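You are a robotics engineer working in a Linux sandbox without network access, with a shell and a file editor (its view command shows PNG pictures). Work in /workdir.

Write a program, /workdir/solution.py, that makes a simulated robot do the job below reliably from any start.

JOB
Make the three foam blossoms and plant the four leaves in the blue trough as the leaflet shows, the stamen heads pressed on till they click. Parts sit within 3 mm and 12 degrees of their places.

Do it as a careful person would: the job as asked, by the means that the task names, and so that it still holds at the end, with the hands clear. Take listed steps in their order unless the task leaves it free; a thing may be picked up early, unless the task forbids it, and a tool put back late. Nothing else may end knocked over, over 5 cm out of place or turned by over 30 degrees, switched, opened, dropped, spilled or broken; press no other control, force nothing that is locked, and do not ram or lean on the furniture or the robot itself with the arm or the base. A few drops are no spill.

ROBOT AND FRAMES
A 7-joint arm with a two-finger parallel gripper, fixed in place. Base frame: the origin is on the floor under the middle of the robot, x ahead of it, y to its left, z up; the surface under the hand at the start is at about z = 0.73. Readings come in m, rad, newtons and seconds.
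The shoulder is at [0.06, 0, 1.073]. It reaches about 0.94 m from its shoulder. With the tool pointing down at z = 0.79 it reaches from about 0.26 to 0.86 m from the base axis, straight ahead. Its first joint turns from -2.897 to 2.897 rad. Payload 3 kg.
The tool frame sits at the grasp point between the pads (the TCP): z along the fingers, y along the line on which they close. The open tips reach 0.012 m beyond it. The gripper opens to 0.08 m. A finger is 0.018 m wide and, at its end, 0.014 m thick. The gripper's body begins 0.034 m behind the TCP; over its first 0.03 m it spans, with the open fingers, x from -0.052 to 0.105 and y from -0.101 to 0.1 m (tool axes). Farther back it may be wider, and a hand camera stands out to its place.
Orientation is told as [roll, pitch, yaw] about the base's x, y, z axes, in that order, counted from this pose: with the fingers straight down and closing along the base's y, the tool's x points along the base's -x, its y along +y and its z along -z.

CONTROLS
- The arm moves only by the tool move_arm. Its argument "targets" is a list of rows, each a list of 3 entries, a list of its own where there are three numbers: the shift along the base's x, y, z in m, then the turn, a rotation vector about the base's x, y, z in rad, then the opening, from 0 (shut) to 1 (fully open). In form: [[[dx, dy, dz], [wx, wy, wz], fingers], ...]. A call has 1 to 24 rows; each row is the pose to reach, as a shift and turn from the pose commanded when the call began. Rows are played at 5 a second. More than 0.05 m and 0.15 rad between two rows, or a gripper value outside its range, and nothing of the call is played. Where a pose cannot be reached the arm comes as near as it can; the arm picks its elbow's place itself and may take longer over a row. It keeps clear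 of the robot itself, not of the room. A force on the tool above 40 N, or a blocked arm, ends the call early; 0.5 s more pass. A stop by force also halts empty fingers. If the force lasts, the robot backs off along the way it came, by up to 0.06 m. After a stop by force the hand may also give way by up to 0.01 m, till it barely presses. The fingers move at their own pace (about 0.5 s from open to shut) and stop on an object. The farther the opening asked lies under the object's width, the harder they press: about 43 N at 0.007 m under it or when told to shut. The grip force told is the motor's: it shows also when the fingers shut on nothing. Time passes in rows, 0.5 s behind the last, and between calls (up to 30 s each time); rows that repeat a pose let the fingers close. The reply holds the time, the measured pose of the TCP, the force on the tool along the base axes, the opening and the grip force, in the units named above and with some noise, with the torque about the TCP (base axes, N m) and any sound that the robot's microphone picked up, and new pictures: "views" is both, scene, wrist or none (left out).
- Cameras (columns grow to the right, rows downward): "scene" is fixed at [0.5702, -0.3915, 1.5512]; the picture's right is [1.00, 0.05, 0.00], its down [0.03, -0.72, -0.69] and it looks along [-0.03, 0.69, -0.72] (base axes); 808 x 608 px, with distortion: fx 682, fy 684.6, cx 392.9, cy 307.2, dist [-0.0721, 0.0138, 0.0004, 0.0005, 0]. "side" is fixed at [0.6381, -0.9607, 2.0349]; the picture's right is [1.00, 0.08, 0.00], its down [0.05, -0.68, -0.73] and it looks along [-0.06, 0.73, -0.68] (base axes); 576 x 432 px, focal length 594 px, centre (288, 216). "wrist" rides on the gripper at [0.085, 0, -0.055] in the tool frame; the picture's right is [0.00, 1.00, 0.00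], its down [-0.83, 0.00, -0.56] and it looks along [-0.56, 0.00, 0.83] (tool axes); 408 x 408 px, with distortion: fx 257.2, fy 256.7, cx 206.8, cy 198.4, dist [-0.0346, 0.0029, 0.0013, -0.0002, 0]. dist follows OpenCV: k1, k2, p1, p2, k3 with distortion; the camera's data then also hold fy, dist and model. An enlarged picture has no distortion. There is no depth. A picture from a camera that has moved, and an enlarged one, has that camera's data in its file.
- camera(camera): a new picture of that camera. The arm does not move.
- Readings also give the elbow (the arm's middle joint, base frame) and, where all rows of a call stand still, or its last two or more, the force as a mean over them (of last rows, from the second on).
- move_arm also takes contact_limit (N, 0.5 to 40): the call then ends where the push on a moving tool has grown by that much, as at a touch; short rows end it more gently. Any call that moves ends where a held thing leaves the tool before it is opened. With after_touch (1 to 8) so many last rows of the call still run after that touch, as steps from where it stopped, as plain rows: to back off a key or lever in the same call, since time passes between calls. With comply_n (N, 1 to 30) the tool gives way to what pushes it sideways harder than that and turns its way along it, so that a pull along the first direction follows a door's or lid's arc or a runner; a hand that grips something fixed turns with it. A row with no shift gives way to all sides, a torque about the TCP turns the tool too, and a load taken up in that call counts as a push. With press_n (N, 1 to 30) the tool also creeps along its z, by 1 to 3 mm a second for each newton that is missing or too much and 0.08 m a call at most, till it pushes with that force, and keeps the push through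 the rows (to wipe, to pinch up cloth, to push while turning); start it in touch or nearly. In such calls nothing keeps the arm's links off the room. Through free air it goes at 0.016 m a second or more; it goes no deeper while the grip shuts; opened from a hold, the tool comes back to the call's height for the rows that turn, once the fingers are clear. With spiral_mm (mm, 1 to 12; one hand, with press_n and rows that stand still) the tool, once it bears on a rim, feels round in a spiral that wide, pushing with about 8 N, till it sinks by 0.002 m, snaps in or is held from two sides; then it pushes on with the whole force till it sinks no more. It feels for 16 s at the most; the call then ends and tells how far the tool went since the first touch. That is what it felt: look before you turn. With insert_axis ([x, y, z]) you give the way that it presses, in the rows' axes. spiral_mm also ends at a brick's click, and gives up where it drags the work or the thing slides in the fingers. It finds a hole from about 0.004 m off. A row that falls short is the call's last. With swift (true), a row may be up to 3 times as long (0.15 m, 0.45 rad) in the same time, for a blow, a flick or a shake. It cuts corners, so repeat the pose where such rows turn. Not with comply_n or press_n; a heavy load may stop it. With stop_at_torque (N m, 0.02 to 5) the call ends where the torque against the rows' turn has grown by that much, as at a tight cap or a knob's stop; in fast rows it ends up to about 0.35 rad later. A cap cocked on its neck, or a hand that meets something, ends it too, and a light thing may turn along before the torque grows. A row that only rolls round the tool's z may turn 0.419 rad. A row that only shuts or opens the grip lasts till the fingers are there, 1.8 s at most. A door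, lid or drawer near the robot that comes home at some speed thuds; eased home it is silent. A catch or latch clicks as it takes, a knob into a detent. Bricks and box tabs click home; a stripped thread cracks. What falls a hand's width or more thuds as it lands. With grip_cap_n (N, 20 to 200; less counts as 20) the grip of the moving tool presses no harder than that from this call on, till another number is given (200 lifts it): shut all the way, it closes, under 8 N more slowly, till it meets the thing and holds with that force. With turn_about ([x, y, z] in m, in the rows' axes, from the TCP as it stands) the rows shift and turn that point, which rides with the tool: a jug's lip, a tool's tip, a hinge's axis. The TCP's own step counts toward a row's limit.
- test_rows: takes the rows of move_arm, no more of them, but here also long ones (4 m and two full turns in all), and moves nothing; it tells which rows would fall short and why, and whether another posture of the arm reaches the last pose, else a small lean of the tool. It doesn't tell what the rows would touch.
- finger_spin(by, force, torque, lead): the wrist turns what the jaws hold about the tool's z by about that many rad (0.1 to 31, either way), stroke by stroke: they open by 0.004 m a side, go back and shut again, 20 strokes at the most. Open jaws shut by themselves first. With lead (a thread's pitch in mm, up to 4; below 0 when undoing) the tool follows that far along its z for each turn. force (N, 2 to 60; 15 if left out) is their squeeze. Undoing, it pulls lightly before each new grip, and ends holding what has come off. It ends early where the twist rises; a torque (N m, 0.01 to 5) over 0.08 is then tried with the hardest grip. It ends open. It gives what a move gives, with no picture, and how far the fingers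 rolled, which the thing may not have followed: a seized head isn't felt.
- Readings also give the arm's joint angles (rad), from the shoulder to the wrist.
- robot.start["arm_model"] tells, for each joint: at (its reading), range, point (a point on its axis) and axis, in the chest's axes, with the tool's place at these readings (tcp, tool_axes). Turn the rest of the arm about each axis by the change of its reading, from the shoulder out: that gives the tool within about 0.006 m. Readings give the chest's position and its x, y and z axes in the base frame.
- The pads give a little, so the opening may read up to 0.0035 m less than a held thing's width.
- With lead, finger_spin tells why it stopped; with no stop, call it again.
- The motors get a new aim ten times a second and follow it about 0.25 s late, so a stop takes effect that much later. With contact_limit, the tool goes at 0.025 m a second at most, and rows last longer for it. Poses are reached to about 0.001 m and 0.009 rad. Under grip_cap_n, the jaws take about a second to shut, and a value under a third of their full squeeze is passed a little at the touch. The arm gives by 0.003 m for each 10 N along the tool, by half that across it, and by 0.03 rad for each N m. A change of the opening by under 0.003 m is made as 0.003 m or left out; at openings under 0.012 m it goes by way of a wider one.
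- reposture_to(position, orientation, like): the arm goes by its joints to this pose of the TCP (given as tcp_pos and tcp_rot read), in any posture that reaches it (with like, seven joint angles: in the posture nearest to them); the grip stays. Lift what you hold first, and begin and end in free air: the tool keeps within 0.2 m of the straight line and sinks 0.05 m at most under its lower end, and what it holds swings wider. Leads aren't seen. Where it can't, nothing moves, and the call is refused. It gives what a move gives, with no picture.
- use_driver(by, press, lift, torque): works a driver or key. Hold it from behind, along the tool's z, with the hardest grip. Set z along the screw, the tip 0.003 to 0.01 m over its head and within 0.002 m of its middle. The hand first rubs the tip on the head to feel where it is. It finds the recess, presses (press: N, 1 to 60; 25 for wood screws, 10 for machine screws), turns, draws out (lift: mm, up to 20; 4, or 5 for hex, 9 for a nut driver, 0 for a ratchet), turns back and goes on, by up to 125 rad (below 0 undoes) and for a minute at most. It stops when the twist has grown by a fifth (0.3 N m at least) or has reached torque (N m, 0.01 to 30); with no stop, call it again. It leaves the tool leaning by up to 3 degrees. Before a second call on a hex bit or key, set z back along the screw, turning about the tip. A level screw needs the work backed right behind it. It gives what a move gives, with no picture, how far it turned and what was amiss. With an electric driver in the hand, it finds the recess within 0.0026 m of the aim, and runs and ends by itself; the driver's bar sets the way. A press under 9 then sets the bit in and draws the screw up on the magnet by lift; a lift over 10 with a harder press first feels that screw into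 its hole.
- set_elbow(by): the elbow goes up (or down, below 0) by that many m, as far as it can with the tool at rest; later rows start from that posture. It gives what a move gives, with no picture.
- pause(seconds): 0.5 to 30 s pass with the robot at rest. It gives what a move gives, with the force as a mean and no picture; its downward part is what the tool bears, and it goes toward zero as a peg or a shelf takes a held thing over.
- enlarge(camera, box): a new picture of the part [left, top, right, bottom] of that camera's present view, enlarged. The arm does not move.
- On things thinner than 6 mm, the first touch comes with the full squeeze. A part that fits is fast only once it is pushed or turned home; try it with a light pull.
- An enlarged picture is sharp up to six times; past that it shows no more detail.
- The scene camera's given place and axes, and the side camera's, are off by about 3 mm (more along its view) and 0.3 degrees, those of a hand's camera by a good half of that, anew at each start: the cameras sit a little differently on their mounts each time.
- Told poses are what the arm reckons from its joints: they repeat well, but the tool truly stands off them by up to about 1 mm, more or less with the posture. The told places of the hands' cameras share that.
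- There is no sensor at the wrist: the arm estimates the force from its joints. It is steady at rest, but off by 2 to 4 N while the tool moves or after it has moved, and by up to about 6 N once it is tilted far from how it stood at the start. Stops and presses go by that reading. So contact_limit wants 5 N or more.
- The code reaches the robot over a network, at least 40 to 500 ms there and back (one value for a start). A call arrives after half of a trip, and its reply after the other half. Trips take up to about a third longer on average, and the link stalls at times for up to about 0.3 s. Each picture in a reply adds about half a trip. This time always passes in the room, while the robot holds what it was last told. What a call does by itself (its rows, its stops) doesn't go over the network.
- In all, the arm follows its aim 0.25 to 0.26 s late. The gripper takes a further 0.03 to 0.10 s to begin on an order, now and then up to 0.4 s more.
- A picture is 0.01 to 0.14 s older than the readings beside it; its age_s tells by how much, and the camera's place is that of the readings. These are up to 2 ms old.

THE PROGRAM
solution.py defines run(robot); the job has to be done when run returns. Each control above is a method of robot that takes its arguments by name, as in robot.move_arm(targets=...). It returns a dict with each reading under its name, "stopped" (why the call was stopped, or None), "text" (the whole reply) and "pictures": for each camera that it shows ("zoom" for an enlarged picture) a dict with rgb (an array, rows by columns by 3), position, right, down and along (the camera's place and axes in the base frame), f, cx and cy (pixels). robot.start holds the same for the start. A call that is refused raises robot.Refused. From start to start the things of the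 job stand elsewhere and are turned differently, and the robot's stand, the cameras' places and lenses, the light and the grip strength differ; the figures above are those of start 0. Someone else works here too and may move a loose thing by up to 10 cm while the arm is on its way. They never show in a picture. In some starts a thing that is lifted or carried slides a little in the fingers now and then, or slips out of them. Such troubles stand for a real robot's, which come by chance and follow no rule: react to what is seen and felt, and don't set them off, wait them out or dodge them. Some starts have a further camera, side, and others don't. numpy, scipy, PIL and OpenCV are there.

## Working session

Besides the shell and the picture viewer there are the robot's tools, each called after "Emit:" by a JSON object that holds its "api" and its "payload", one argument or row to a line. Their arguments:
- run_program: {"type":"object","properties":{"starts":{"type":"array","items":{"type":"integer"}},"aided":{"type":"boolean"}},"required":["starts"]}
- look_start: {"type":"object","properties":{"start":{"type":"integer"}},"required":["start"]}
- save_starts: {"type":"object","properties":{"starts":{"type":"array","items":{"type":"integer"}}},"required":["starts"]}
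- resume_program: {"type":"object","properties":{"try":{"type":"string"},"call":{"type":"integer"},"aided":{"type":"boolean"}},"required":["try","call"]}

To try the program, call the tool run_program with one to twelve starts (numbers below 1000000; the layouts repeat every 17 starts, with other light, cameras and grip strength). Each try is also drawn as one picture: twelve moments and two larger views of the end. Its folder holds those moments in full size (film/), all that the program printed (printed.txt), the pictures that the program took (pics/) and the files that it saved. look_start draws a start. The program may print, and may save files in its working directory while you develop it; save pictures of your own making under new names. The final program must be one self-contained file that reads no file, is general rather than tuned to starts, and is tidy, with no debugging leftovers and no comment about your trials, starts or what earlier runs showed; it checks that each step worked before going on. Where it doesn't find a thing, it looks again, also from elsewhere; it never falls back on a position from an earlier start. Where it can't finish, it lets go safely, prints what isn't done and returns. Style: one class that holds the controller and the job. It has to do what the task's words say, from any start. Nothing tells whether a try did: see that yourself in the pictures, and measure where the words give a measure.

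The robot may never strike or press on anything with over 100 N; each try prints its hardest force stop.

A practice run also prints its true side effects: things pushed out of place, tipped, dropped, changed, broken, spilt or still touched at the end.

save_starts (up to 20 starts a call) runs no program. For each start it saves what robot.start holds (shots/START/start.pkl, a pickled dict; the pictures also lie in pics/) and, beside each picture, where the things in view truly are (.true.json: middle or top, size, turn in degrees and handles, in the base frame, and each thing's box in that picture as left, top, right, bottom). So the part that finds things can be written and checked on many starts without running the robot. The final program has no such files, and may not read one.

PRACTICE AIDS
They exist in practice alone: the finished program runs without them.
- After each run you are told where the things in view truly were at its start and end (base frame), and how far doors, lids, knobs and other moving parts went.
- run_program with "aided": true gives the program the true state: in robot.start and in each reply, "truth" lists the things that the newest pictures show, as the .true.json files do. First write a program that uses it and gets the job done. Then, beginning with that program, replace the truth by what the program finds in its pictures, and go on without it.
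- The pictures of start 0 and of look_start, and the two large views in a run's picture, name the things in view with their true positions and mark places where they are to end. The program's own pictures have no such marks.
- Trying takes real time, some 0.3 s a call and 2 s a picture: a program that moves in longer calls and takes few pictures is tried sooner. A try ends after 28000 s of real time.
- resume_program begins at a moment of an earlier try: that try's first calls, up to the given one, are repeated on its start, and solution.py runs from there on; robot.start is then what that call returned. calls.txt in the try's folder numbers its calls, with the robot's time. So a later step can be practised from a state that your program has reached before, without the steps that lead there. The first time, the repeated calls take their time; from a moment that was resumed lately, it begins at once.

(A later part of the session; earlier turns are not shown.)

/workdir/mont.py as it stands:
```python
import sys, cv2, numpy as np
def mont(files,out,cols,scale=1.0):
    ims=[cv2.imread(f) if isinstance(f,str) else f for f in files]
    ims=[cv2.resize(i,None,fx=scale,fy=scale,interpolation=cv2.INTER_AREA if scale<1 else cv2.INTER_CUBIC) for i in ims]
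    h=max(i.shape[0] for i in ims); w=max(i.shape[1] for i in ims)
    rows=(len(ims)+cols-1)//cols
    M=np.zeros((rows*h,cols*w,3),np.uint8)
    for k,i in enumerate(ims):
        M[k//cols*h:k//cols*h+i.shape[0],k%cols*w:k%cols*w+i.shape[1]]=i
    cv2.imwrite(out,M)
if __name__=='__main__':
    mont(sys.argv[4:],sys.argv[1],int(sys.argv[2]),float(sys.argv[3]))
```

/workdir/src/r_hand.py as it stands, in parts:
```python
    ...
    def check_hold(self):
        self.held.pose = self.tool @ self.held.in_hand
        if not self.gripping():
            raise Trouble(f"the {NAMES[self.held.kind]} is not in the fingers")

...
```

View /workdir/v/a.png

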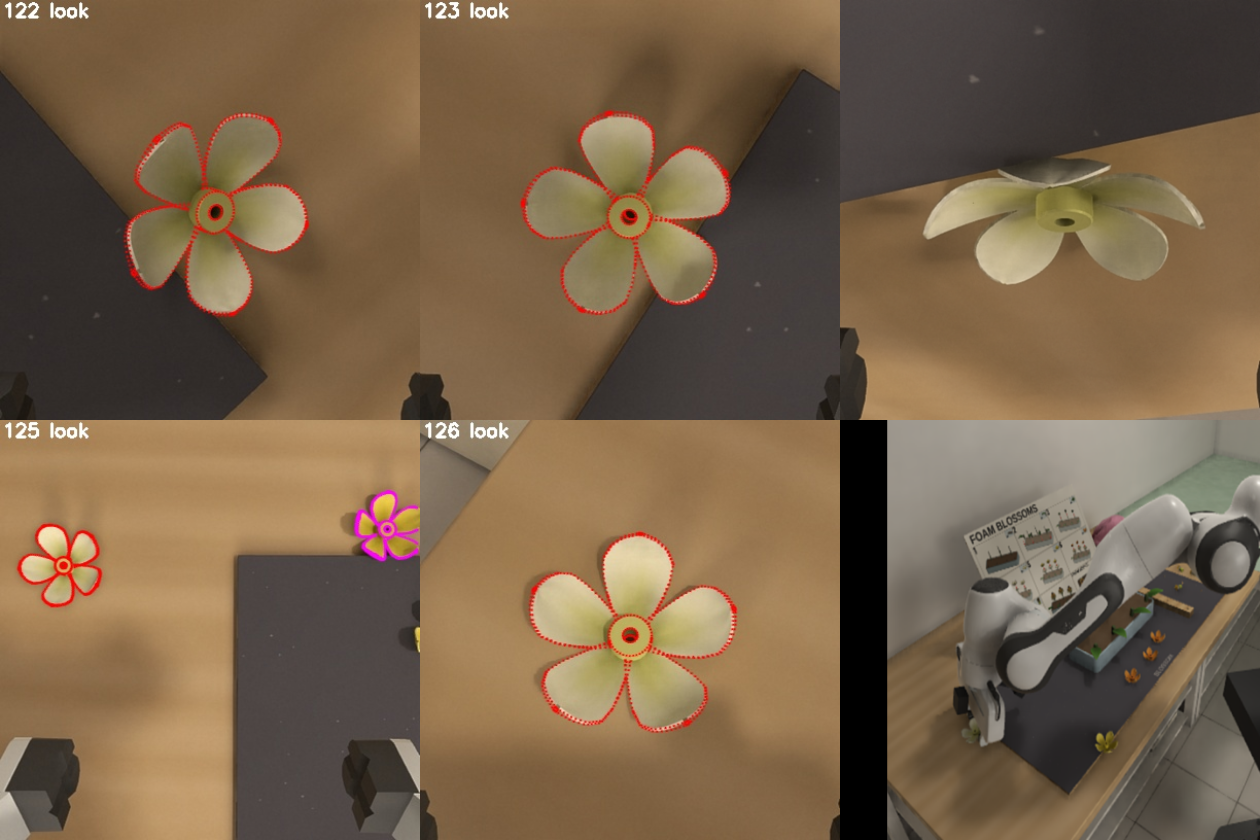

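```bash
cd /workdir && cat src/f_arm.py src/g_room.py src/h_parts.py; cat off.py; ls runs/052_start87/s09*.pkl | head
```

```text
# ---------------------------------------------------------------- the arm's joints

def make_arm(start, world):
    """The arm in the given frame, and the mast on its stand. The limits leave out an elbow that is straight or at
    the mast, a straight wrist and a hand folded back."""
    model = start["arm_model"]
    chest = inverse(world) @ pose(start["chest position"], np.transpose(start["chest axes"]))
    limits = np.transpose(model["range"]) + [[0.06], [-0.06]]
    limits[1, 0], limits[0, 1], limits[0, 3], limits[:, 5] = 1.98, -0.9, 0.66, (0.1, 2.5)
    return Record(at=np.array(model["at"]), limits=limits, points=apply(chest, model["point"]),
                  axes=unit(model["axis"] @ chest[:3, :3].T), ahead=heading(chest[:3, 0]),
                  mast=apply(chest, (-0.165, 0.17, 0)),
                  tool=chest @ pose(model["tcp"], np.transpose(model["tool_axes"])))


def forward(arm, postures):
    """For each posture: the tool's pose, and a point and the axis of each joint."""
    chain = np.tile(np.eye(4), (len(postures), 1, 1))
    points, axes = np.zeros((2, len(postures), 7, 3))
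    for k, angles in enumerate((postures - arm.at).T[:, :, None, None]):
        points[:, k] = chain[:, :3, :3] @ arm.points[k] + chain[:, :3, 3]
        axes[:, k] = chain[:, :3, :3] @ arm.axes[k]
        generator = np.zeros((4, 4))
        generator[:3] = np.column_stack([np.cross(np.eye(3), arm.axes[k]), np.cross(arm.points[k], arm.axes[k])])
        chain = chain @ (np.eye(4) + np.sin(angles) * generator + (1 - np.cos(angles)) * (generator @ generator))
    return chain @ arm.tool, points, axes


def solve(arm, goals, postures, rounds=30, ease=0.15):
    """Postures near the given ones that reach the goals, eased off the joints' ends, and whether they do."""
    low, high = arm.limits
    for k in range(rounds + 1):
        tools, points, axes = forward(arm, postures)
        turns = Rotation.from_matrix(goals[..., :3, :3] @ tools[:, :3, :3].transpose(0, 2, 1)).as_rotvec()
        miss = np.hstack([goals[..., :3, 3] - tools[:, :3, 3], 0.3 * turns])
        if k == rounds:
            return postures, np.linalg.norm(miss, axis=1) < 1.5 * MM
        jacobian = np.concatenate([np.cross(axes, tools[:, None, :3, 3] - points), 0.3 * axes], 2).transpose(0, 2, 1)
        free = np.where((postures <= low) | (postures >= high), 0.1, 1.0)[:, None]
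        weighted = (jacobian * free).transpose(0, 2, 1)
        pseudo = weighted @ np.linalg.inv(jacobian @ weighted + 1e-4 * np.eye(6))
        drift = ease * (k < rounds - 4) * (np.clip(postures, low + 0.6, high - 0.6) - postures)
        step = drift + (pseudo @ (miss - (jacobian @ drift[..., None])[..., 0])[..., None])[..., 0]
        postures = np.clip(postures + step / np.maximum(1, np.abs(step).max(1, keepdims=True) / 0.35), low, high)


def within_reach(arm, tools):
    """A quick test that sorts out poses for which the wrist would be too far from the shoulder."""
    span = tools[:, :3, 3] - 0.207 * tools[:, :3, 2] - arm.points[1]
    along = np.sum(span * tools[:, :3, 2], 1)
    return np.hypot(along, np.linalg.norm(np.cross(span, tools[:, :3, 2]), axis=1) - 0.088) < 0.714


def postures_for(arm, tools, present):
    """For each pose several postures, found from the present one and from some usual ones, and which reach it."""
    usual = np.array([[0, 0.5, 0, 1.7, wrist, 1.0, roll] for wrist in (-1.8, 0, 1.8) for roll in (-2.3, 0.7)])
    seeds = np.tile(np.vstack([present, usual]), (len(tools), 1, 1))
    away = tools[:, :3, 3] - arm.points[0]
    seeds[:, 1:, 0] = np.radians(wrapped(np.degrees(np.arctan2(away[:, 1], away[:, 0])) - arm.ahead))[:, None]
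    postures, reached = solve(arm, np.repeat(tools, seeds.shape[1], 0), seeds.reshape(-1, 7))
    return postures.reshape(seeds.shape), reached.reshape(seeds.shape[:2])


def strain(arm, postures):
    """Nil in an easy posture, and up to about one with a joint at its end or the elbow swung far out."""
    slack = np.minimum(postures - arm.limits[0], arm.limits[1] - postures)
    slack[..., 3] += 0.15
    return (np.sum(np.maximum(0, 1 - slack / 0.35) ** 2, -1)
            + 4 * np.clip(np.abs(postures[..., 2] * postures[..., 1]) - 1, 0, 0.5) ** 2)


# ---------------------------------------------------------------- room and hand as boxes (built in mm)

def boxes(*rows):
    """Boxes from rows of x, y and z ranges."""
    return np.array(rows, float).reshape(-1, 3, 2) * MM


def box_gap(points, box):
    gap = -np.inf
    for k in range(3):
        gap = np.maximum(gap, np.maximum(box[k, 0] - points[..., k], points[..., k] - box[k, 1]))
    return gap


def box_corners(box):
    return np.array(np.meshgrid(*box)).reshape(3, -1).T


def chain_points(corners, spacing):
    """Points along a line through the corners."""
    corners = np.array(corners, float)
    return np.concatenate([np.linspace(a, b, int(np.linalg.norm(b - a) / spacing) + 2)
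                           for a, b in zip(corners, corners[1:])]) * MM


def top_edges(box, spacing):
    return chain_points(box_corners(box)[[1, 3, 7, 5, 1]] / MM, spacing)


def screened(eye, points, solids):
    """Whether a box stands between the eye and each point."""
    sight = points - eye
    ends = (solids + [MM, -MM] - eye[..., None, :, None]) / np.where(sight == 0, 1e-9, sight)[..., None, :, None]
    near, far = ends.min(-1).max(-1), ends.max(-1).min(-1)
    return np.any((near < far) & (far > 0) & (near < 1), -1)


# The work place, in the trough's frame. The bench's box juts out, so that the hand never dips below its front edge.
BENCH, MAT, TROUGH, RACK, *CLOTH, WALL = ROOM = boxes(
    (-1500, 1500, -400, 450, -800, -46), (-420, 380, -190, 130, -60, -40), (-147, 147, -50, 50, -60, 0),
    (186, 214, -149, 90, -60, -22), (280, 345, 215, 290, -60, -22), (345, 400, 192, 260, -60, -24),
    (295, 490, 255, 420, -60, 20), (-2000, 2000, 440, 600, -800, 1500))
BENCH_FRONT = -248 * MM
RACK_HOLES = ((200, -135), (200, -65), (200, 5), (200, 75))
PEGS = ((335, 20), (335, -50), (335, -120))
EDGES = np.concatenate([top_edges(MAT, 8), top_edges(RACK, 5)] + [top_edges(box, 15) for box in CLOTH]
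                       + [chain_points([(x, y, -40), (x, y, -33)], 4) for x, y in PEGS])
# The leaflet leans back, and may stand more to the left or to the right: its frame is sheared, its middle always there.
SHEAR = np.array([[1, 0, 0, 0], [0, 1, 0.577, 0.151 - 0.577 * BENCH[2, 1]], [0, 0, 1, 0], [0, 0, 0, 1]])
LEAFLET, LEAFLET_MIDDLE = boxes((-210, 210, 0, 200, -46, 211), (-180, 150, 0, 400, -60, 215))
MODELS["leaflet"] = mesh([surface(apply(SHEAR, box_corners(LEAFLET)[:4]).reshape(2, 2, 3) / MM)], 6)
STEM_POINTS = np.concatenate([chain_points([(x + side, y - side, 0), (x - side, y + side, z + PIN_LENGTH)], 4)
                              for x, y, z in STEMS for side in (-2, 2)])
TROUGH_POINTS = np.concatenate([STEM_POINTS, top_edges(TROUGH, 5)])
# In the tool's frame: a finger (y counted from its pad), and the rest of the hand.
FINGER = boxes((-8.75, 8.75, 0, 14, -5, 12), (-10, 10, 5, 20, -14, -5), (-11, 11, 10, 26, -34, -14))
PALM = boxes((-23, 23, -102, 102, -60, -34), (-29, 29, -102, 102, -110, -60), (-52, 0, -18, 18, -86, -45),
             (60, 108, -15, 15, -86, -47), (0, 90, -10, 10, -105, -62), (-46, 46, -100, 100, -155, -108))
HAND_CORNERS = np.concatenate([box_corners(box) for box in (*PALM, boxes((-9, 9, -54, 54, 0, 12))[0])])
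POINTING_DOWN = pose(axes=np.diag([-1.0, 1.0, -1.0]))
PALM_MARGIN, ARM_MARGIN, PAD_TIP, PAD_HALF, FULL_OPENING = 5 * MM, 12 * MM, 12 * MM, 8.75 * MM, 80 * MM


def finger_boxes(opening):
    right = FINGER + np.array([0, opening / 2, 0])[:, None]
    left = right.copy()
    left[:, 1] = -right[:, 1, ::-1]
    return np.concatenate([right, left])


def room_gap(points):
    return np.min([box_gap(points, box) for box in ROOM]
                  + [0.85 * box_gap(apply(inverse(SHEAR), points), LEAFLET_MIDDLE)], 0)


def leaflet_ends(box):
    """Points of the leaflet's face to the left and right of its middle."""
    across = np.r_[np.arange(box[0, 0], LEAFLET_MIDDLE[0, 0], 0.013),
                   np.arange(box[0, 1], LEAFLET_MIDDLE[0, 1], -0.013)]
    return apply(SHEAR, [(x, 0, z) for x in across for z in np.linspace(*box[2], 20)])


def support_height(points):
    """The height of what lies under each point."""
    return np.max([np.where(box_gap(points * [1, 1, 0] + UP * box[2, 0], box) <= 0, box[2, 1], BENCH[2, 1])
                   for box in (MAT, TROUGH, RACK)], 0)


def carried(tools, points):
    """Points of the tool's frame, for each of the tool's poses."""
    return points @ tools[:, :3, :3].transpose(0, 2, 1) + tools[:, None, :3, 3]


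def points_gap(tools, narrow, wide, points):
    """How far the hand keeps from the points, at each pose and any opening from narrow to wide."""
    if not len(points):
        return np.ones(len(tools))
    local = ((points - tools[:, None, :3, 3]) @ tools[:, :3, :3]).astype(np.float32)
    local[..., 1] = np.abs(local[..., 1])
    gaps = [box_gap(local, box).min(1) - PALM_MARGIN for box in PALM]
    narrow, wide = np.reshape(narrow, (-1, 1)) / 2, np.reshape(wide, (-1, 1)) / 2
    local[..., 1] -= np.clip(local[..., 1] - 7 * MM, narrow, wide)
    return np.min(gaps + [box_gap(local, box).min(1) for box in FINGER], 0)


def nearby_gap(tools, opening, points):
    """As points_gap, for many poses and points: those far from the hand are left out."""
    gap, opening = np.ones(len(tools)), np.broadcast_to(opening, len(tools))
    for first in range(0, len(tools), 30):
        batch = slice(first, first + 30)
        hull = carried(tools[batch], HAND_CORNERS).reshape(-1, 3)
        near = points[box_gap(points, np.column_stack([hull.min(0), hull.max(0)])) < 0.03]
        gap[batch] = points_gap(tools[batch], opening[batch], opening[batch], near)
    return gap


def hand_gap(tools, opening, things):
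    """How far the hand keeps from the room and from the points of things, at each pose."""
    opening = np.broadcast_to(opening, len(tools))
    spread = opening[:, None, None] / 2 * tools[:, None, :3, 1]
    corners = np.concatenate([box_corners(box) for box in FINGER])
    fingers = np.hstack([carried(tools, corners) + spread, carried(tools, corners * [1, -1, 1]) - spread])
    palm = carried(tools, np.concatenate([box_corners(box) for box in PALM]))
    gap = np.minimum(room_gap(fingers).min(1), room_gap(palm).min(1) - PALM_MARGIN)
    free = gap > -2 * MM
    gap[free] = np.minimum(gap[free], nearby_gap(tools[free], opening[free], np.concatenate([EDGES, things])))
    return gap


def arm_gap(arm, postures, things):
    """How far the forearm and the wrist keep from the room, the mast and the points of things."""
    tools, points, axes = forward(arm, postures)
    elbow, wrist = points[:, 3], points[:, 4]
    balls = np.stack([elbow + (wrist - elbow) * share for share in (0, 0.25, 0.5, 0.75, 1)]
                     + [wrist + side * 0.065 * axes[:, 5] for side in (-1, 1)]
                     + [tools[:, :3, 3] - back * tools[:, :3, 2] for back in (0.252, 0.207, 0.162)], 1)
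    radii = np.array([90, 75, 70, 70, 62, 55, 55, 55, 60, 52]) * MM
    nearest = np.minimum(cKDTree(things).query(balls)[0], np.linalg.norm((balls - arm.mast)[..., :2], axis=2) - 0.035)
    return (np.minimum(room_gap(balls), nearest) - radii).min(1) - ARM_MARGIN


# ---------------------------------------------------------------- telling parts from what they lie on

BACKDROP_TINTS = np.array([(0.2, -0.32), (0.06, 0.03), (0.23, -0.26), (-0.06, 0.04), (0.04, -0.03)])


def backdrop(view):
    """What each pixel would show without the parts: 0 hidden or unknown, 1 wood, 2 mat, 3 soil, 4 trough, 5 floor."""
    uv = np.dstack(np.meshgrid(*[np.arange(0.5, n, 2) for n in view.size]))
    eye, bench, mat, soil = view.eye[:3, 3], *[at_height(view, uv, box[2, 1]) for box in (BENCH, MAT, TROUGH)]
    label = np.where(bench[..., 1] < BENCH_FRONT, 5, 1)
    label[box_gap(mat, MAT) < 1e-6] = 2
    label[screened(eye, bench, ROOM[3:4] + [-MM, MM])] = 1
    to_trough = inverse(view.screens[1][0])
    label[screened(apply(to_trough, eye), apply(to_trough, bench), ROOM[2:3] + [-MM, MM])] = 4
    label[box_gap(apply(to_trough, soil) * [1, 1, 0] - 0.01 * UP, TROUGH) < -4.2 * MM] = 3
    for T, solids in (view.screens[-1], (np.eye(4), ROOM[4:])):
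        label[screened(apply(inverse(T), eye), apply(inverse(T), bench), solids + [-3 * MM, 3 * MM])] = 0
    label[np.abs(bench[..., 0] + 0.02) > 0.592] = 0
    return cv2.resize(label.astype(np.uint8), tuple(view.size), interpolation=cv2.INTER_NEAREST)


def hand_mask(view):
    mask, (T, solids) = np.zeros(view.rgb.shape[:2], np.uint8), view.screens[0]
    for box in solids[:2 * len(FINGER)] + [-2 * MM, 2 * MM]:
        cv2.fillConvexPoly(mask, cv2.convexHull(pixels(view, apply(T, box_corners(box))).astype(np.int32)), 1)
    return mask > 0


def tints(view):
    """Red and blue against green, as logarithms: these change little with shade."""
    logs = np.log(cv2.GaussianBlur(view.rgb.astype(np.float32), (0, 0), 0.9) + 6)
    return logs[..., ::2] - logs[..., 1:2]


def foreground(view):
    """The pixels that differ from the backdrop, and those of which nothing can be told."""
    label, tint, green = backdrop(view), tints(view), view.rgb[..., 1].astype(np.float32)
    grain = np.linalg.norm(at_height(view, view.centre, MAT[2, 1]) - view.eye[:3, 3]) / view.focal[0] / MM
    blind = (label == 0) | hand_mask(view)
    odd, borders = np.full(label.shape, 9.0), np.zeros(label.shape)
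    for k, usual in enumerate(BACKDROP_TINTS, 1):
        plain = (label == k) & (np.linalg.norm(tint - usual, axis=2) < 0.22) & ~blind & (view.owner == 0)
        typical = np.median(np.vstack([tint[plain], np.tile(usual, (200, 1))]), 0)
        way = typical - usual
        share = np.clip((tint - usual) @ way / (way @ way + 1e-6), 0.6 * (np.linalg.norm(way) < 0.09), 1)
        differs = np.linalg.norm(tint - usual - share[..., None] * way, axis=2)
        if k == 1:
            paler = cv2.morphologyEx(cv2.blur(view.rgb[..., 2], (3, 3)), cv2.MORPH_TOPHAT, disc(11 / grain)) > 18
            differs = np.where(view.rgb[..., 0] > 250,
                               np.maximum(paler & (tint[..., 1] > -0.2), -0.36 - tint[..., 1]), differs)
        if k == 2 and plain.any():
            differs[green > 2.3 * np.median(green[plain])] = 1
        near = cv2.dilate((label == k).astype(np.uint8), disc(2.5 / grain)) > 0
        odd, borders = np.where(near, np.minimum(odd, differs), odd), borders + near
    mask = ((odd > np.where(borders > 1, 0.17, 0.12)) & ~blind).astype(np.uint8)
    mask = cv2.morphologyEx(mask, cv2.MORPH_OPEN, disc(0.7 / grain))
    return cv2.morphologyEx(mask, cv2.MORPH_CLOSE, disc(1.0 / grain)) > 0, blind


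def disc(radius):
    return cv2.getStructuringElement(cv2.MORPH_ELLIPSE, (2 * max(1, int(round(radius))) + 1,) * 2)
from dev import *
class Fake:
    def __init__(s,start): s.start=pickle.load(open(f'/workdir/shots/{start%17}/start.pkl','rb'))
def florist(start):
    w,L=pickle.load(open('/workdir/layouts.pkl','rb'))[start]
    f=Florist(Fake(start)); f.set_world(w,f.robot.start); f.loose=[Record(**q) for q in L]; x={7:2,8:2,11:-41,15:16}.get(start%17,-20); f.leaflet=LEAFLET+np.array([[x-6,x+6],[0,0],[0,0]])*MM; return f
def desc(T): return 'xyz%s yaw%.0f tilt%.0f'%(np.round(T[:3,3]/MM),heading(T[:3,0]),angle(T[:3,2],UP))
def one(start):
    f=florist(start); out=[]; slots=make_slots(); n=0
    for k,p in enumerate(f.loose):
        if p.kind not in KINDS: continue
        ss=[s for s in slots if s.kind==p.kind]; slot=ss[n%len(ss)]; n+=1; t=time.time(); T0=p.pose; txt='%d %s %s'%(start,p.kind,desc(p.pose)); worst=0
        f.planted={s.name:make_part(s.kind,s.pose,True) for s in slots[:slots.index(slot)]}
        keep=f.loose; done={s.kind for s in slots[:slots.index(ss[0])]}; f.loose=[q for q in keep if q.kind not in done]
        for step in range(4):
            try:
                r=f.plan(p,slot); G=r.grasp.tools; worst=max(worst,r.cost)
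                txt+=' -> %s %s c%.1f th%.0f ln%.0f w%.0f'%(r.target.role,np.round(r.target.pose[:3,3]/MM).astype(int),r.cost,angle(G[:3,2],-UP),angle((p.pose@G)[:3,2],-UP),r.grasp.width/MM)
            except Trouble as e: txt+=' !! %s'%e; worst=99; break
            if r.target.role=='home': break
            p.pose=r.target.pose
            if r.target.role=='rest':
                if p.kind=='leaf': sd=np.sign(p.pose[2,1]); p.pose=p.pose@spin(sd*20-np.degrees(np.arcsin(p.pose[2,0]))*sd)
                p.pose=shifted(p.pose,-UP*room_gap(apply(p.pose,MODELS[p.kind].vertices)).min())
        p.pose=T0; f.loose=keep
        if worst>LIM or time.time()-t>15: out.append(txt+' %.0fs'%(time.time()-t))
    return out
if __name__=='__main__':
    import multiprocessing as mp
    KINDS=sys.argv[1].split(','); LIM=float(sys.argv[2]); print({k:len(g.cost) for k,g in GRASPS.items()})
    for r in mp.Pool(2).imap(one,list(map(int,sys.argv[3:])) or range(17)):
        if r: print('\n'.join(r),flush=True)
runs/052_start87/s0917.pkl
runs/052_start87/s0918.pkl
runs/052_start87/s0927.pkl
runs/052_start87/s0943.pkl
runs/052_start87/s0951.pkl
runs/052_start87/s0958.pkl
runs/052_start87/s0965.pkl
runs/052_start87/s0979.pkl
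runs/052_start87/s0987.pkl
runs/052_start87/s0994.pkl
```

```bash
cd /workdir && cat dev.py st.py; cat mk.py | head -20; grep -h "not in the fingers" -B3 runs/04[34]_*/log.txt runs/052_*/log.txt | grep "plan" | cut -c1-170 | head -60
```

```text
import glob,pickle,sys,time,json
import os
open('/tmp/all.py','w').write(_src:=''.join(open(_f).read() for _f in sorted(glob.glob('/workdir/src/[a-y]_*.py')))); exec(compile(_src,'/tmp/all.py','exec'))
np.set_printoptions(precision=4,suppress=True,linewidth=170)
from mont import mont
def vfile(path):
    path=path.replace('.png',''); d=json.load(open(path+'.json')); d['rgb']=cv2.imread(path+'.png')[...,::-1]; return make_view(d)
def draw(view,items,scale=1,col=None):
    im=cv2.resize(view.rgb[...,::-1].copy(),None,fx=scale,fy=scale,interpolation=cv2.INTER_CUBIC)
    for k,(m,T) in enumerate(items):
        i,uv,n=contour(view,m,T)
        for u in uv:
            cv2.circle(im,tuple(np.round(((u+.5)*scale-.5)*8).astype(int).tolist()),5,col or [(0,0,255),(255,0,255),(255,128,0)][k%3],-1,cv2.LINE_AA,3)
    return im
def shapefit(build,p0,groups,mount=None,fitmount=False,reaches=(12,8,5,4,3,3),fixed=(),posedof=None,viewshift=0,verbose=True,minstr=2.0,prior=1.0):
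    """groups: list of dict(T,views[,run]); build(p)->(pieces,spacing). mount: dict run->6vec"""
    names=[k for k in p0 if k not in fixed]; p=dict(p0); mount={k:np.array(v,float) for k,v in (mount or {0:np.zeros(6)}).items()}; mk=list(mount)
    posedof=posedof or [0,1,2,3,4,5]; nd=len(posedof)
    keys=sorted({getattr(v,'key',0) for g in groups for v in g['views']}); vs={k:np.zeros(3) for k in keys}
    def eye(v,m,s): return shifted(v.told@nudged(np.eye(4),m[getattr(v,'run',mk[0])]*1e-3),s[getattr(v,'key',0)]*1e-3)
    for reach in reaches:
        pcs,sp=build(p); M=mesh(pcs,sp); obs=[]
        for gi,g in enumerate(groups):
            for v in g['views']:
                v.eye=eye(v,mount,vs); i,uv,n=contour(v,M,g['T'])
                if len(i)<3: continue
                d,s=nearest_edges(v,uv,n,max(2,reach*min(1,v.focal[0]/900))); ok=s>minstr
                obs.append((gi,v,i[ok],n[ok],np.sum(n*uv,1)[ok]+d[ok],np.minimum(1,np.sqrt(s[ok]/10))))
        V0=M.vertices; J=[]
        for k in names:
            q=dict(p); q[k]+=0.01; J.append((np.concatenate([v for v,_ in build(q)[0]])*MM-V0)/0.01)
        J=np.array(J).reshape(len(names),*V0.shape)
        def unpack(x):
            a=len(names); dp=x[:a]; Ts=[]
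            for g in groups:
                s=np.zeros(6); s[posedof]=x[a:a+nd]; a+=nd; Ts.append(nudged(g['T'],s*[1e-3,1e-3,1e-3,1e-2,1e-2,1e-2]))
            m=dict(mount); s=dict(vs)
            if fitmount:
                for k in mk: m[k]=mount[k]+x[a:a+6]; a+=6
            if viewshift:
                for k in keys: s[k]=vs[k]+x[a:a+3]; a+=3
            return dp,Ts,m,s
        def res(x,sep=False):
            dp,Ts,m,s=unpack(x); V=V0+np.tensordot(dp,J,1) if names else V0; P=V[M.ends[:,0]]*(1-M.share)+V[M.ends[:,1]]*M.share
            r=[(np.sum(n*pixels(v,apply(Ts[gi],P[i]),eye(v,m,s)),1)-t)*w for gi,v,i,n,t,w in obs]
            if sep: return r
            r.append(x*0.3*prior)
            if viewshift: r.append(np.concatenate([s[k] for k in keys])/viewshift*1.0)
            return np.concatenate(r)
        nx=len(names)+nd*len(groups)+6*len(mk)*fitmount+3*len(keys)*bool(viewshift)
        x=np.zeros(nx); r=res(x); Jx=np.array([(res(x+1e-3*e)-r)/1e-3 for e in np.eye(nx)]).T; n0=sum(len(o[2]) for o in obs)
        for it in range(15):
            rr=r+Jx@x; w=1/(1+(rr/max(0.5,reach/6))**2); w[n0:]=1
            x=-np.linalg.solve((Jx.T*w)@Jx,(Jx.T*w)@r)
        dp,Ts,m2,s2=unpack(x); rs=res(x,True); mount,vs=m2,s2
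        for k,d in zip(names,dp): p[k]+=d
        for g,T in zip(groups,Ts): g['T']=T
        if verbose: print('reach',reach,'med',round(float(np.median(np.abs(np.concatenate(rs)))),3),len(np.concatenate(rs)))
    for g in groups:
        for v in g['views']: v.eye=eye(v,mount,vs)
    return p,mount,vs,mesh(*build(p))
def pr(p): print({k:round(float(v),2) for k,v in p.items()})
def unpack(d):
    v=Record(**d); v.rgb=cv2.imdecode(d['rgb'],1); v.depth=np.full(v.rgb.shape[:2],9,np.float32); v.depth=cv2.imdecode(d['depth0'],-1).astype(np.float32)/1e4 if 'depth0' in d else v.depth; v.lab=cv2.cvtColor(cv2.GaussianBlur(v.rgb.astype(np.float32) / 255, (0, 0), 0.7), cv2.COLOR_RGB2Lab); return v
def load(d):
    o=pickle.load(open(d+'/out.pkl','rb')); o['views']=[unpack(v) for v in o['views']]; o['start']=int(d.rstrip('/').split('start')[1]); return o
KIND={'calyx':'calyx','large petal layer':'large','medium petal layer':'medium','small petal layer':'small','leaf pick':'leaf'}
def truth(start,world):
    t=json.load(open(f'/workdir/shots/{start%17}/pics/000_scene.true.json'))['things']
    return [Record(kind=KIND[x['name']],centre=apply(inverse(world),x['centre']),yaw=x['yaw']-heading(world[:3,0]),tilt=x['tilt']) for x in t]
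from dev import *
def desc(T): return 'xyz%s yaw%.0f tilt%.0f'%(np.round(T[:3,3]/MM),heading(T[:3,0]),angle(T[:3,2],UP))
class Fake:
    def __init__(s,run): s.start=pickle.load(open('runs/%s/start.pkl'%run,'rb'))
def state(run,n):
    f=Florist(Fake(run)); r=f.reply; vars(f).update(pickle.load(open('runs/%s/s%04d.pkl'%(run,n),'rb'))); f.reply=r; return f
def say(r,p):
    if not r: return print('  none')
    G=r.grasp.tools; print('  ->',r.target.role,desc(r.target.pose),'c%.1f th%.0f ln%.0f w%.0f'%(r.cost,angle(G[:3,2],-UP),angle((p.pose@G)[:3,2],-UP),r.grasp.width/MM),np.round(G[:3,3]/MM,1))
from dev import *
import multiprocessing as mp
def one(s):
    cv2.setNumThreads(1); rng=np.random.default_rng(0); L=[]
    if glob.glob('runs/019_start%d'%s):
        o=load('runs/019_start%d'%s); L=[Record(**q) for q in o['sets'][-1]['loose'] if q['sure']]
        for st in o['sets']:
            if not any(np.linalg.norm(middle_of(p)-st['point'])<.02 for p in L): L=merged(L,parts_in([unpack(v) for v in st['views']],[],rng))
    else:
        o=load(glob.glob('runs/018_start%d'%s)[0])
        for v in o['views']: L=merged(L,parts_in([v],[p for p in L if p.sure],rng))
    L=[vars(p) for p in L if p.sure]; print(s,[sum(p['kind']==k for p in L) for k in COLOURS]); return o['world'],L
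pickle.dump(mp.Pool(2).map(one,range(17),1),open('layouts.pkl','wb'))
 plan 0.3s xyz[-373.4   85.   -40. ] yaw27.2 tilt0.0 -> home xyz[ 0.  22.  62.9] yaw0.0 tilt0.0 c0.2 G [ 0.  0. 16.] th0 ln0 w56
 plan 0.3s xyz[  70.  -134.5  -40. ] yaw-4.0 tilt0.0 -> home xyz[95.  22.  58.3] yaw0.0 tilt0.0 c0.4 G [-0.6 -0.8 19.5] th9 ln9 w38
 plan 0.4s xyz[-372.2  -92.3  -40. ] yaw50.3 tilt0.0 -> home xyz[-95.   22.   44.9] yaw0.0 tilt0.0 c0.1 G [ 0.  0. 16.] th0 ln0 w56
 plan 0.3s xyz[ -40.1 -107.5  -40. ] yaw44.7 tilt0.0 -> home xyz[-95.   22.   58.3] yaw-72.0 tilt0.0 c1.9 G [-1.2 -0.3 20.9] th13 ln13 w38
 plan 0.4s xyz[-278.  -161.1  -40. ] yaw28.9 tilt0.0 -> home xyz[ 0.6 23.8 69.5] yaw-35.4 tilt0.0 c0.2 G [ 0.  0. 18.] th0 ln0 w47
 plan 0.4s xyz[-105.6 -160.   -40.1] yaw20.2 tilt0.1 -> home xyz[95.6 24.9 58.3] yaw-143.4 tilt0.0 c0.9 G [ 0.9 -0.3 19.5] th9 ln9 w38
 plan 0.4s xyz[-298.8  -72.1  -39.9] yaw-17.4 tilt0.0 -> home xyz[93.4 21.6 44.9] yaw-72.1 tilt0.0 c0.3 G [ 0.  0. 16.] th0 ln0 w56
 plan 0.4s xyz[ -29.1 -105.9  -40. ] yaw46.9 tilt0.0 -> home xyz[95.  22.  58.3] yaw72.0 tilt0.0 c2.3 G [ 0.4 -1.9 21.1] th20 ln20 w38
 plan 0.4s xyz[ -26.7 -101.1  -40.3] yaw42.1 tilt0.3 -> home xyz[95.  22.  58.3] yaw0.0 tilt0.0 c1.6 G [-0.1 -1.2 20.9] th13 ln13 w38
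 plan 0.3s xyz[-454.7   62.5  -46. ] yaw53.3 tilt0.0 -> home xyz[ 0.  22.  62.9] yaw-72.0 tilt0.0 c4.1 G [-0.  -2.7 17.9] th27 ln27 w56
 plan 0.4s xyz[-297.5 -159.6  -40.6] yaw21.4 tilt0.0 -> home xyz[95.  22.  51.5] yaw36.0 tilt0.0 c-0.7 G [ 0.  0. 18.] th0 ln0 w47
 plan 0.5s xyz[-438.7   69.3  -46.3] yaw57.8 tilt8.6 -> rest xyz[-310.8  -59.9  -38.8] yaw180.0 tilt0.0 c17.1 G [ 2.  -6.7 19.8] th26 ln17 w59
 plan 0.3s xyz[-454.8   77.1  -46.8] yaw18.0 tilt0.4 -> home xyz[95.  22.  44.9] yaw-144.0 tilt0.0 c2.0 G [ 1.6 -2.2 17.9] th27 ln27 w56
 plan 0.4s xyz[-450.1   79.5  -47.1] yaw12.3 tilt0.1 -> rest xyz[-309.7  -60.7  -38.8] yaw-60.0 tilt0.0 c15.3 G [ 1.3 -4.6 22.3] th26 ln26 w59
 plan 0.3s xyz[-312.   147.9  -46.4] yaw23.0 tilt3.9 -> home xyz[ 0.  22.  69.5] yaw-36.0 tilt0.0 c2.1 G [-1.6 -2.2 18.4] th27 ln23 w47
 plan 0.2s xyz[-309.6  147.6  -46.3] yaw16.6 tilt4.5 -> home xyz[95.  22.  51.5] yaw-36.0 tilt0.0 c2.3 G [-1.6 -2.2 19.9] th27 ln23 w47
 plan 0.3s xyz[-456.1   53.3  -46.4] yaw14.3 tilt0.3 -> home xyz[ 0.  22.  62.9] yaw0.0 tilt0.0 c1.3 G [ 1.6 -2.2 17.9] th27 ln27 w56
 plan 0.3s xyz[-192.2 -199.8  -44.3] yaw62.0 tilt15.1 -> home xyz[ 0.  22.  69.5] yaw36.0 tilt0.0 c0.3 G [ 0.  0. 18.] th0 ln15 w47
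 plan 0.3s xyz[-162.9  -90.2  -40. ] yaw45.1 tilt0.0 -> home xyz[ 0.1 18.7 49.5] yaw1.0 tilt0.0 c1.0 G [-2.3 -1.7 15.8] th18 ln18 w33
 plan 0.3s xyz[-454.6   62.   -46. ] yaw53.5 tilt0.0 -> home xyz[95.  22.  44.9] yaw72.0 tilt0.0 c4.2 G [-0.  -2.7 17.9] th27 ln27 w56
 plan 0.3s xyz[-289.9 -137.3  -40. ] yaw53.8 tilt0.0 -> home xyz[ 0.  22.  69.5] yaw36.0 tilt0.0 c0.2 G [ 0.  0. 18.] th0 ln0 w47
 plan 0.3s xyz[ -19.9 -135.   -40. ] yaw42.9 tilt0.0 -> home xyz[95.  22.  58.3] yaw0.0 tilt0.0 c0.2 G [ 0.  0. 19.] th0 ln0 w38
 plan 0.5s xyz[-438.6   70.9  -45.5] yaw57.9 tilt8.5 -> rest xyz[-310.8  -59.9  -38.8] yaw180.0 tilt0.0 c17.0 G [ 2.6 -9.3 18.5] th26 ln17 w59
 plan 0.2s xyz[-422.4   99.2  -41.5] yaw18.5 tilt22.1 -> home xyz[ 0.  22.  62.9] yaw0.0 tilt0.0 c1.2 G [ 1.8 -0.6 16.6] th18 ln4 w56
 plan 0.2s xyz[-426.    95.6  -43.2] yaw30.0 tilt16.8 -> home xyz[95.  22.  44.9] yaw-144.0 tilt0.0 c0.7 G [ 0.6 -0.8 18. ] th9 ln10 w56
 plan 0.2s xyz[-434.6  100.5  -45.4] yaw5.6 tilt11.7 -> home xyz[95.  22.  44.9] yaw-144.0 tilt0.0 c0.1 G [ 0.8 -0.  15.9] th9 ln3 w56
 plan 0.2s xyz[-438.4   99.9  -45.4] yaw4.2 tilt8.8 -> home xyz[95.  22.  44.9] yaw-144.0 tilt0.0 c0.4 G [ 0.9  0.3 18. ] th9 ln1 w56
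 plan 0.3s xyz[ -39.8 -108.2  -40. ] yaw44.7 tilt0.0 -> home xyz[-95.   22.   58.3] yaw-72.0 tilt0.0 c1.8 G [-1.2 -0.3 20.9] th13 ln13 w38
```

```bash
cd /workdir && for f in runs/04[34]_*/log.txt runs/052_*/log.txt; do grep -B3 "layer is not in the fingers\|calyx is not in the fingers" $f | grep "plan\|grip\|!!" | sed -e 's/tcp\[[^]]*\]//; s/F\[.*//; s/-> home xyz\[[^]]*\] yaw[-0-9.]* tilt[0-9.]*/H/; s/-> rest xyz\[[^]]*\] yaw[-0-9.]* tilt[0-9.]*/R/; s/!! study_held the//; s/ is not in the fingers//; s/plan [0-9.]*s//; s/  */ /g' | paste - - - | sed "s|^|$(echo $f | cut -d/ -f2) |" | cut -c1-220; done; echo; grep -h -A2 "w5[0-9]$" runs/04[34]_*/log.txt runs/052_*/log.txt | grep -c "grip"; grep -h -A3 "w59$\|w58$\|w60$\|w57$" runs/04[34]_*/log.txt runs/052_*/log.txt | cut -c1-150 | head -50
```

```text
043_start57  grip #780 t1164 ln0 w47.5 g0.0 	 large petal layer | #784 t1170 ln0 w47.2 g0.1 	 xyz[-373.4 85. -40. ] yaw27.2 tilt0.0 H c0.2 G [ 0. 0. 16.] th0 ln0 w56
043_start57  grip #854 t1262 ln0 w41.6 g9.4 	 large petal layer | #857 t1267 ln1 w46.9 g0.0 	 xyz[ 70. -134.5 -40. ] yaw-4.0 tilt0.0 H c0.4 G [-0.6 -0.8 19.5] th9 ln9 w38
043_start57  grip #1188 t1705 ln9 w34.0 g7.0 	 small petal layer | #1191 t1710 ln9 w33.7 g0.0 	
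043_start59  xyz[-372.2 -92.3 -40. ] yaw50.3 tilt0.0 H c0.1 G [ 0. 0. 16.] th0 ln0 w56	 grip #793 t1122 ln0 w46.9 g0.1 	 large petal layer | #796 t1127 ln0 w46.9 g0.0 
043_start59  xyz[ -40.1 -107.5 -40. ] yaw44.7 tilt0.0 H c1.9 G [-1.2 -0.3 20.9] th13 ln13 w38	 grip #1081 t1502 ln13 w33.0 g0.0 	 small petal layer | #1084 t1506 ln13 w33.0 g0.1 
043_start62  xyz[-278. -161.1 -40. ] yaw28.9 tilt0.0 H c0.2 G [ 0. 0. 18.] th0 ln0 w47	 grip #955 t1410 ln0 w39.2 g1.3 	 medium petal layer | #958 t1414 ln0 w39.5 g0.0 
043_start62  grip #1129 t1657 ln0 w33.3 g0.1 	 small petal layer | #1133 t1663 ln0 w33.9 g0.1 	 xyz[-105.6 -160. -40.1] yaw20.2 tilt0.1 H c0.9 G [ 0.9 -0.3 19.5] th9 ln9 w38
043_start62  grip #1165 t1712 ln9 w34.2 g0.0 	 small petal layer | #1168 t1717 ln9 w33.3 g0.1 	
043_start64  xyz[-298.8 -72.1 -39.9] yaw-17.4 tilt0.0 H c0.3 G [ 0. 0. 16.] th0 ln0 w56	 grip #913 t1138 ln0 w43.4 g17.2 	 large petal layer | #916 t1143 ln0 w47.1 g0.0 
043_start66  xyz[ -29.1 -105.9 -40. ] yaw46.9 tilt0.0 H c2.3 G [ 0.4 -1.9 21.1] th20 ln20 w38	 grip #1058 t1263 ln20 w33.4 g0.1 	 small petal layer | #1061 t1267 ln20 w33.4 g0.0 
043_start66  xyz[ -26.7 -101.1 -40.3] yaw42.1 tilt0.3 H c1.6 G [-0.1 -1.2 20.9] th13 ln13 w38	 grip #1091 t1305 ln13 w33.0 g0.1 	 small petal layer | #1094 t1310 ln13 w33.0 g0.0 
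044_start68  grip #772 t1106 ln0 w46.9 g0.1 	 large petal layer | #776 t1112 ln0 w47.3 g0.0 	 xyz[-454.7 62.5 -46. ] yaw53.3 tilt0.0 H c4.1 G [-0. -2.7 17.9] th27 ln27 w56
044_start68  grip #795 t1140 ln27 w46.9 g0.1 	 large petal layer | #798 t1145 ln27 w46.9 g0.0 	 medium petal layer | #944 t1341 ln3 w40.1 g0.1 
044_start68  grip #1006 t1434 ln0 w36.7 g2.1 	 medium petal layer | #1010 t1440 ln0 w39.3 g0.1 	 xyz[-297.5 -159.6 -40.6] yaw21.4 tilt0.0 H c-0.7 G [ 0. 0. 18.] th0 ln0 w47
044_start68  grip #1033 t1474 ln0 w37.6 g18.6 	 medium petal layer | #1036 t1479 ln0 w38.4 g0.1 	 small petal layer | #1157 t1644 ln28 w33.3 g0.0 
044_start68  grip #1200 t1714 ln28 w28.6 g12.4 	 small petal layer | #1203 t1719 ln28 w33.0 g0.0 	
044_start70  !! travel the calyx | #647 t878 ln1 w27.5 g0.0 	 xyz[-438.7 69.3 -46.3] yaw57.8 tilt8.6 R c17.1 G [ 2. -6.7 19.8] th26 ln17 w59	 grip #843 t1134 ln17 w49.8 g0.1 
044_start70  large petal layer | #846 t1139 ln17 w49.8 g0.1 	 xyz[-454.8 77.1 -46.8] yaw18.0 tilt0.4 H c2.0 G [ 1.6 -2.2 17.9] th27 ln27 w56	 grip #871 t1173 ln27 w46.7 g0.1 
044_start70  large petal layer | #874 t1178 ln27 w46.7 g0.1 	 xyz[-450.1 79.5 -47.1] yaw12.3 tilt0.1 R c15.3 G [ 1.3 -4.6 22.3] th26 ln26 w59	 grip #896 t1207 ln26 w49.5 g0.5 
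044_start70  large petal layer | #899 t1212 ln26 w49.5 g0.1 	 xyz[-312. 147.9 -46.4] yaw23.0 tilt3.9 H c2.1 G [-1.6 -2.2 18.4] th27 ln23 w47	 grip #1019 t1368 ln23 w38.7 g0.1 
044_start70  medium petal layer | #1022 t1373 ln23 w38.7 g0.1 	 xyz[-309.6 147.6 -46.3] yaw16.6 tilt4.5 H c2.3 G [-1.6 -2.2 19.9] th27 ln23 w47	 grip #1114 t1485 ln23 w39.8 g0.1 
044_start70  medium petal layer | #1117 t1490 ln23 w39.8 g0.1 		
044_start78  calyx | #720 t1065 ln9 w30.4 g0.4 	 xyz[-456.1 53.3 -46.4] yaw14.3 tilt0.3 H c1.3 G [ 1.6 -2.2 17.9] th27 ln27 w56	 grip #942 t1388 ln27 w47.3 g0.1 
044_start78  large petal layer | #945 t1393 ln27 w47.3 g0.1 		
044_start80  xyz[-192.2 -199.8 -44.3] yaw62.0 tilt15.1 H c0.3 G [ 0. 0. 18.] th0 ln15 w47	 grip #999 t1549 ln15 w39.1 g0.0 	 medium petal layer | #1002 t1554 ln15 w39.1 g0.1 
044_start82  xyz[-162.9 -90.2 -40. ] yaw45.1 tilt0.0 H c1.0 G [-2.3 -1.7 15.8] th18 ln18 w33	 grip #694 t921 ln18 w30.0 g0.1 	 calyx | #697 t926 ln18 w30.0 g0.0 
044_start84  grip #1058 t1279 ln27 w33.5 g0.0 	 small petal layer | #1061 t1283 ln27 w33.5 g0.1 	
052_start85  xyz[-454.6 62. -46. ] yaw53.5 tilt0.0 H c4.2 G [-0. -2.7 17.9] th27 ln27 w56	 grip #875 t1308 ln27 w46.7 g0.0 	 large petal layer | #878 t1313 ln27 w46.7 g0.0 
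052_start86  xyz[-289.9 -137.3 -40. ] yaw53.8 tilt0.0 H c0.2 G [ 0. 0. 18.] th0 ln0 w47	 grip #786 t1010 ln0 w34.0 g12.0 	 medium petal layer | #789 t1015 ln0 w39.2 g0.1 
052_start86  xyz[ -19.9 -135. -40. ] yaw42.9 tilt0.0 H c0.2 G [ 0. 0. 19.] th0 ln0 w38	 grip #950 t1214 ln0 w28.6 g12.7 	 small petal layer | #953 t1219 ln0 w33.4 g0.1 
052_start87  xyz[-438.6 70.9 -45.5] yaw57.9 tilt8.5 R c17.0 G [ 2.6 -9.3 18.5] th26 ln17 w59	 grip #908 t1139 ln17 w51.5 g0.0 	 large petal layer | #911 t1144 ln17 w51.5 g0.1 
052_start93  xyz[-422.4 99.2 -41.5] yaw18.5 tilt22.1 H c1.2 G [ 1.8 -0.6 16.6] th18 ln4 w56	 grip #745 t954 ln4 w47.1 g0.1 	 large petal layer | #748 t958 ln4 w47.1 g0.1 
052_start93  xyz[-426. 95.6 -43.2] yaw30.0 tilt16.8 H c0.7 G [ 0.6 -0.8 18. ] th9 ln10 w56	 grip #809 t1034 ln10 w47.9 g0.2 	 large petal layer | #812 t1038 ln10 w47.9 g0.0 
052_start93  xyz[-434.6 100.5 -45.4] yaw5.6 tilt11.7 H c0.1 G [ 0.8 -0. 15.9] th9 ln3 w56	 grip #836 t1069 ln3 w48.3 g0.0 	 large petal layer | #839 t1074 ln3 w48.3 g0.0 
052_start93  xyz[-438.4 99.9 -45.4] yaw4.2 tilt8.8 H c0.4 G [ 0.9 0.3 18. ] th9 ln1 w56	 grip #862 t1107 ln1 w48.6 g0.0 	 large petal layer | #865 t1111 ln1 w48.6 g0.1 
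052_start93  xyz[ -39.8 -108.2 -40. ] yaw44.7 tilt0.0 H c1.8 G [-1.2 -0.3 20.9] th13 ln13 w38	 grip #1063 t1347 ln13 w32.7 g0.0 	 small petal layer | #1066 t1352 ln13 w32.7 g0.1 

100
 plan 0.5s xyz[-459.   56.  -46.] yaw0.6 tilt0.0 -> rest xyz[-349.7 -100.7  -38.8] yaw-60.0 tilt0.0 c17.2 G [-3.8  2.5 17. ] th26 ln26 w59
    stop 851 stopped in row 4: the held thing left the tool; the commanded pose is now the measured one
  grip #852 t1221 tcp[-462.    57.4  -29.3] ln26 w50.0 g1.7 F[-0.5 -0.9 -0.3]
  held moved1.7 [ 9.5 -0.3 14.9] xyz[-460.5   55.8   -1.1] yaw0.1 tilt0.1 fit0.76 n35 sq0.09 d109 #856 t1226 tcp[-462.6   57.    16.1] ln26 w50.0 g1.4
--
 plan 0.5s xyz[-438.7   69.3  -46.3] yaw57.8 tilt8.6 -> rest xyz[-310.8  -59.9  -38.8] yaw180.0 tilt0.0 c17.1 G [ 2.  -6.7 19.8] th26 ln17 w59
  grip #843 t1134 tcp[-435.4   68.3  -24.6] ln17 w49.8 g0.1 F[ 0.8  1.6 -0.3]
  !! study_held the large petal layer is not in the fingers | #846 t1139 tcp[-435.5   67.6   19.9] ln17 w49.8 g0.1 F[-0.5  0.5 -1.4] fit0.84 n1 sq-0.0
 look1 0.9s [-439.   70.  -40.] large[-453   77] medium[-310  148] ['d118']
--
 plan 0.4s xyz[-450.1   79.5  -47.1] yaw12.3 tilt0.1 -> rest xyz[-309.7  -60.7  -38.8] yaw-60.0 tilt0.0 c15.3 G [ 1.3 -4.6 22.3] th26 ln26 w59
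  grip #896 t1207 tcp[-447.7   75.1  -24.1] ln26 w49.5 g0.5 F[-1.4  0.1  0.1]
  !! study_held the large petal layer is not in the fingers | #899 t1212 tcp[-447.2   75.4   20.9] ln26 w49.5 g0.1 F[1.1 0.7 2.1] fit0.85 n1 sq-0.00 d
 look1 0.9s [-448.   80.  -40.] large[-447   81] ['d126']
--
 plan 0.7s xyz[-448.6   81.1  -46.8] yaw75.1 tilt0.3 -> rest xyz[-309.7  -60.7  -38.8] yaw-60.0 tilt0.0 c17.8 G [ 1.   2.9 16.3] th34 ln34 w59
    stop 923 stopped in row 3: the held thing left the tool; the commanded pose is now the measured one
  grip #924 t1246 tcp[-450.9   82.6  -30.5] ln34 w50.0 g1.8 F[-1.1  0.5 -1.3]
  held moved1.7 [-12.7  -0.2  12.3] xyz[-448.1   80.6   -3. ] yaw75.1 tilt2.1 fit0.83 n1 sq0.10 d129 #928 t1250 tcp[-450.9   82.3   14.4] ln34 w50.0 g
--
 plan 0.4s xyz[-450.6   56.3  -46.3] yaw11.2 tilt0.3 -> rest xyz[-309.5 -119.4  -38.8] yaw60.0 tilt0.0 c17.5 G [-3.8  2.5 16.9] th26 ln26 w59
    stop 971 stopped in row 5: the held thing left the tool; the commanded pose is now the measured one
  grip #972 t1433 tcp[-454.7   57.7  -29.1] ln26 w50.4 g2.2 F[0.1 0.5 0.4]
  held moved2.1 [ 9.5 -0.2 14.3] xyz[-452.    57.5   -1.4] yaw11.2 tilt1.0 fit0.76 n35 sq0.08 d129 #976 t1438 tcp[-454.2   58.5   15.9] ln26 w50.4 g2.
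--
 plan 0.5s xyz[-438.6   70.9  -45.5] yaw57.9 tilt8.5 -> rest xyz[-310.8  -59.9  -38.8] yaw180.0 tilt0.0 c17.0 G [ 2.6 -9.3 18.5] th26 ln17 w59
  grip #908 t1139 tcp[-432.    68.   -25.4] ln17 w51.5 g0.0 F[ 2.4  0.6 -0.4]
  !! study_held the large petal layer is not in the fingers | #911 t1144 tcp[-431.9   68.1   19.7] ln17 w51.5 g0.1 F[2.3 0.8 0.6] fit0.82 n1 sq-0.00 d
 look1 0.5s [-439.   72.  -40.] large[-546  123] medium[-311  150] ['d125']
```

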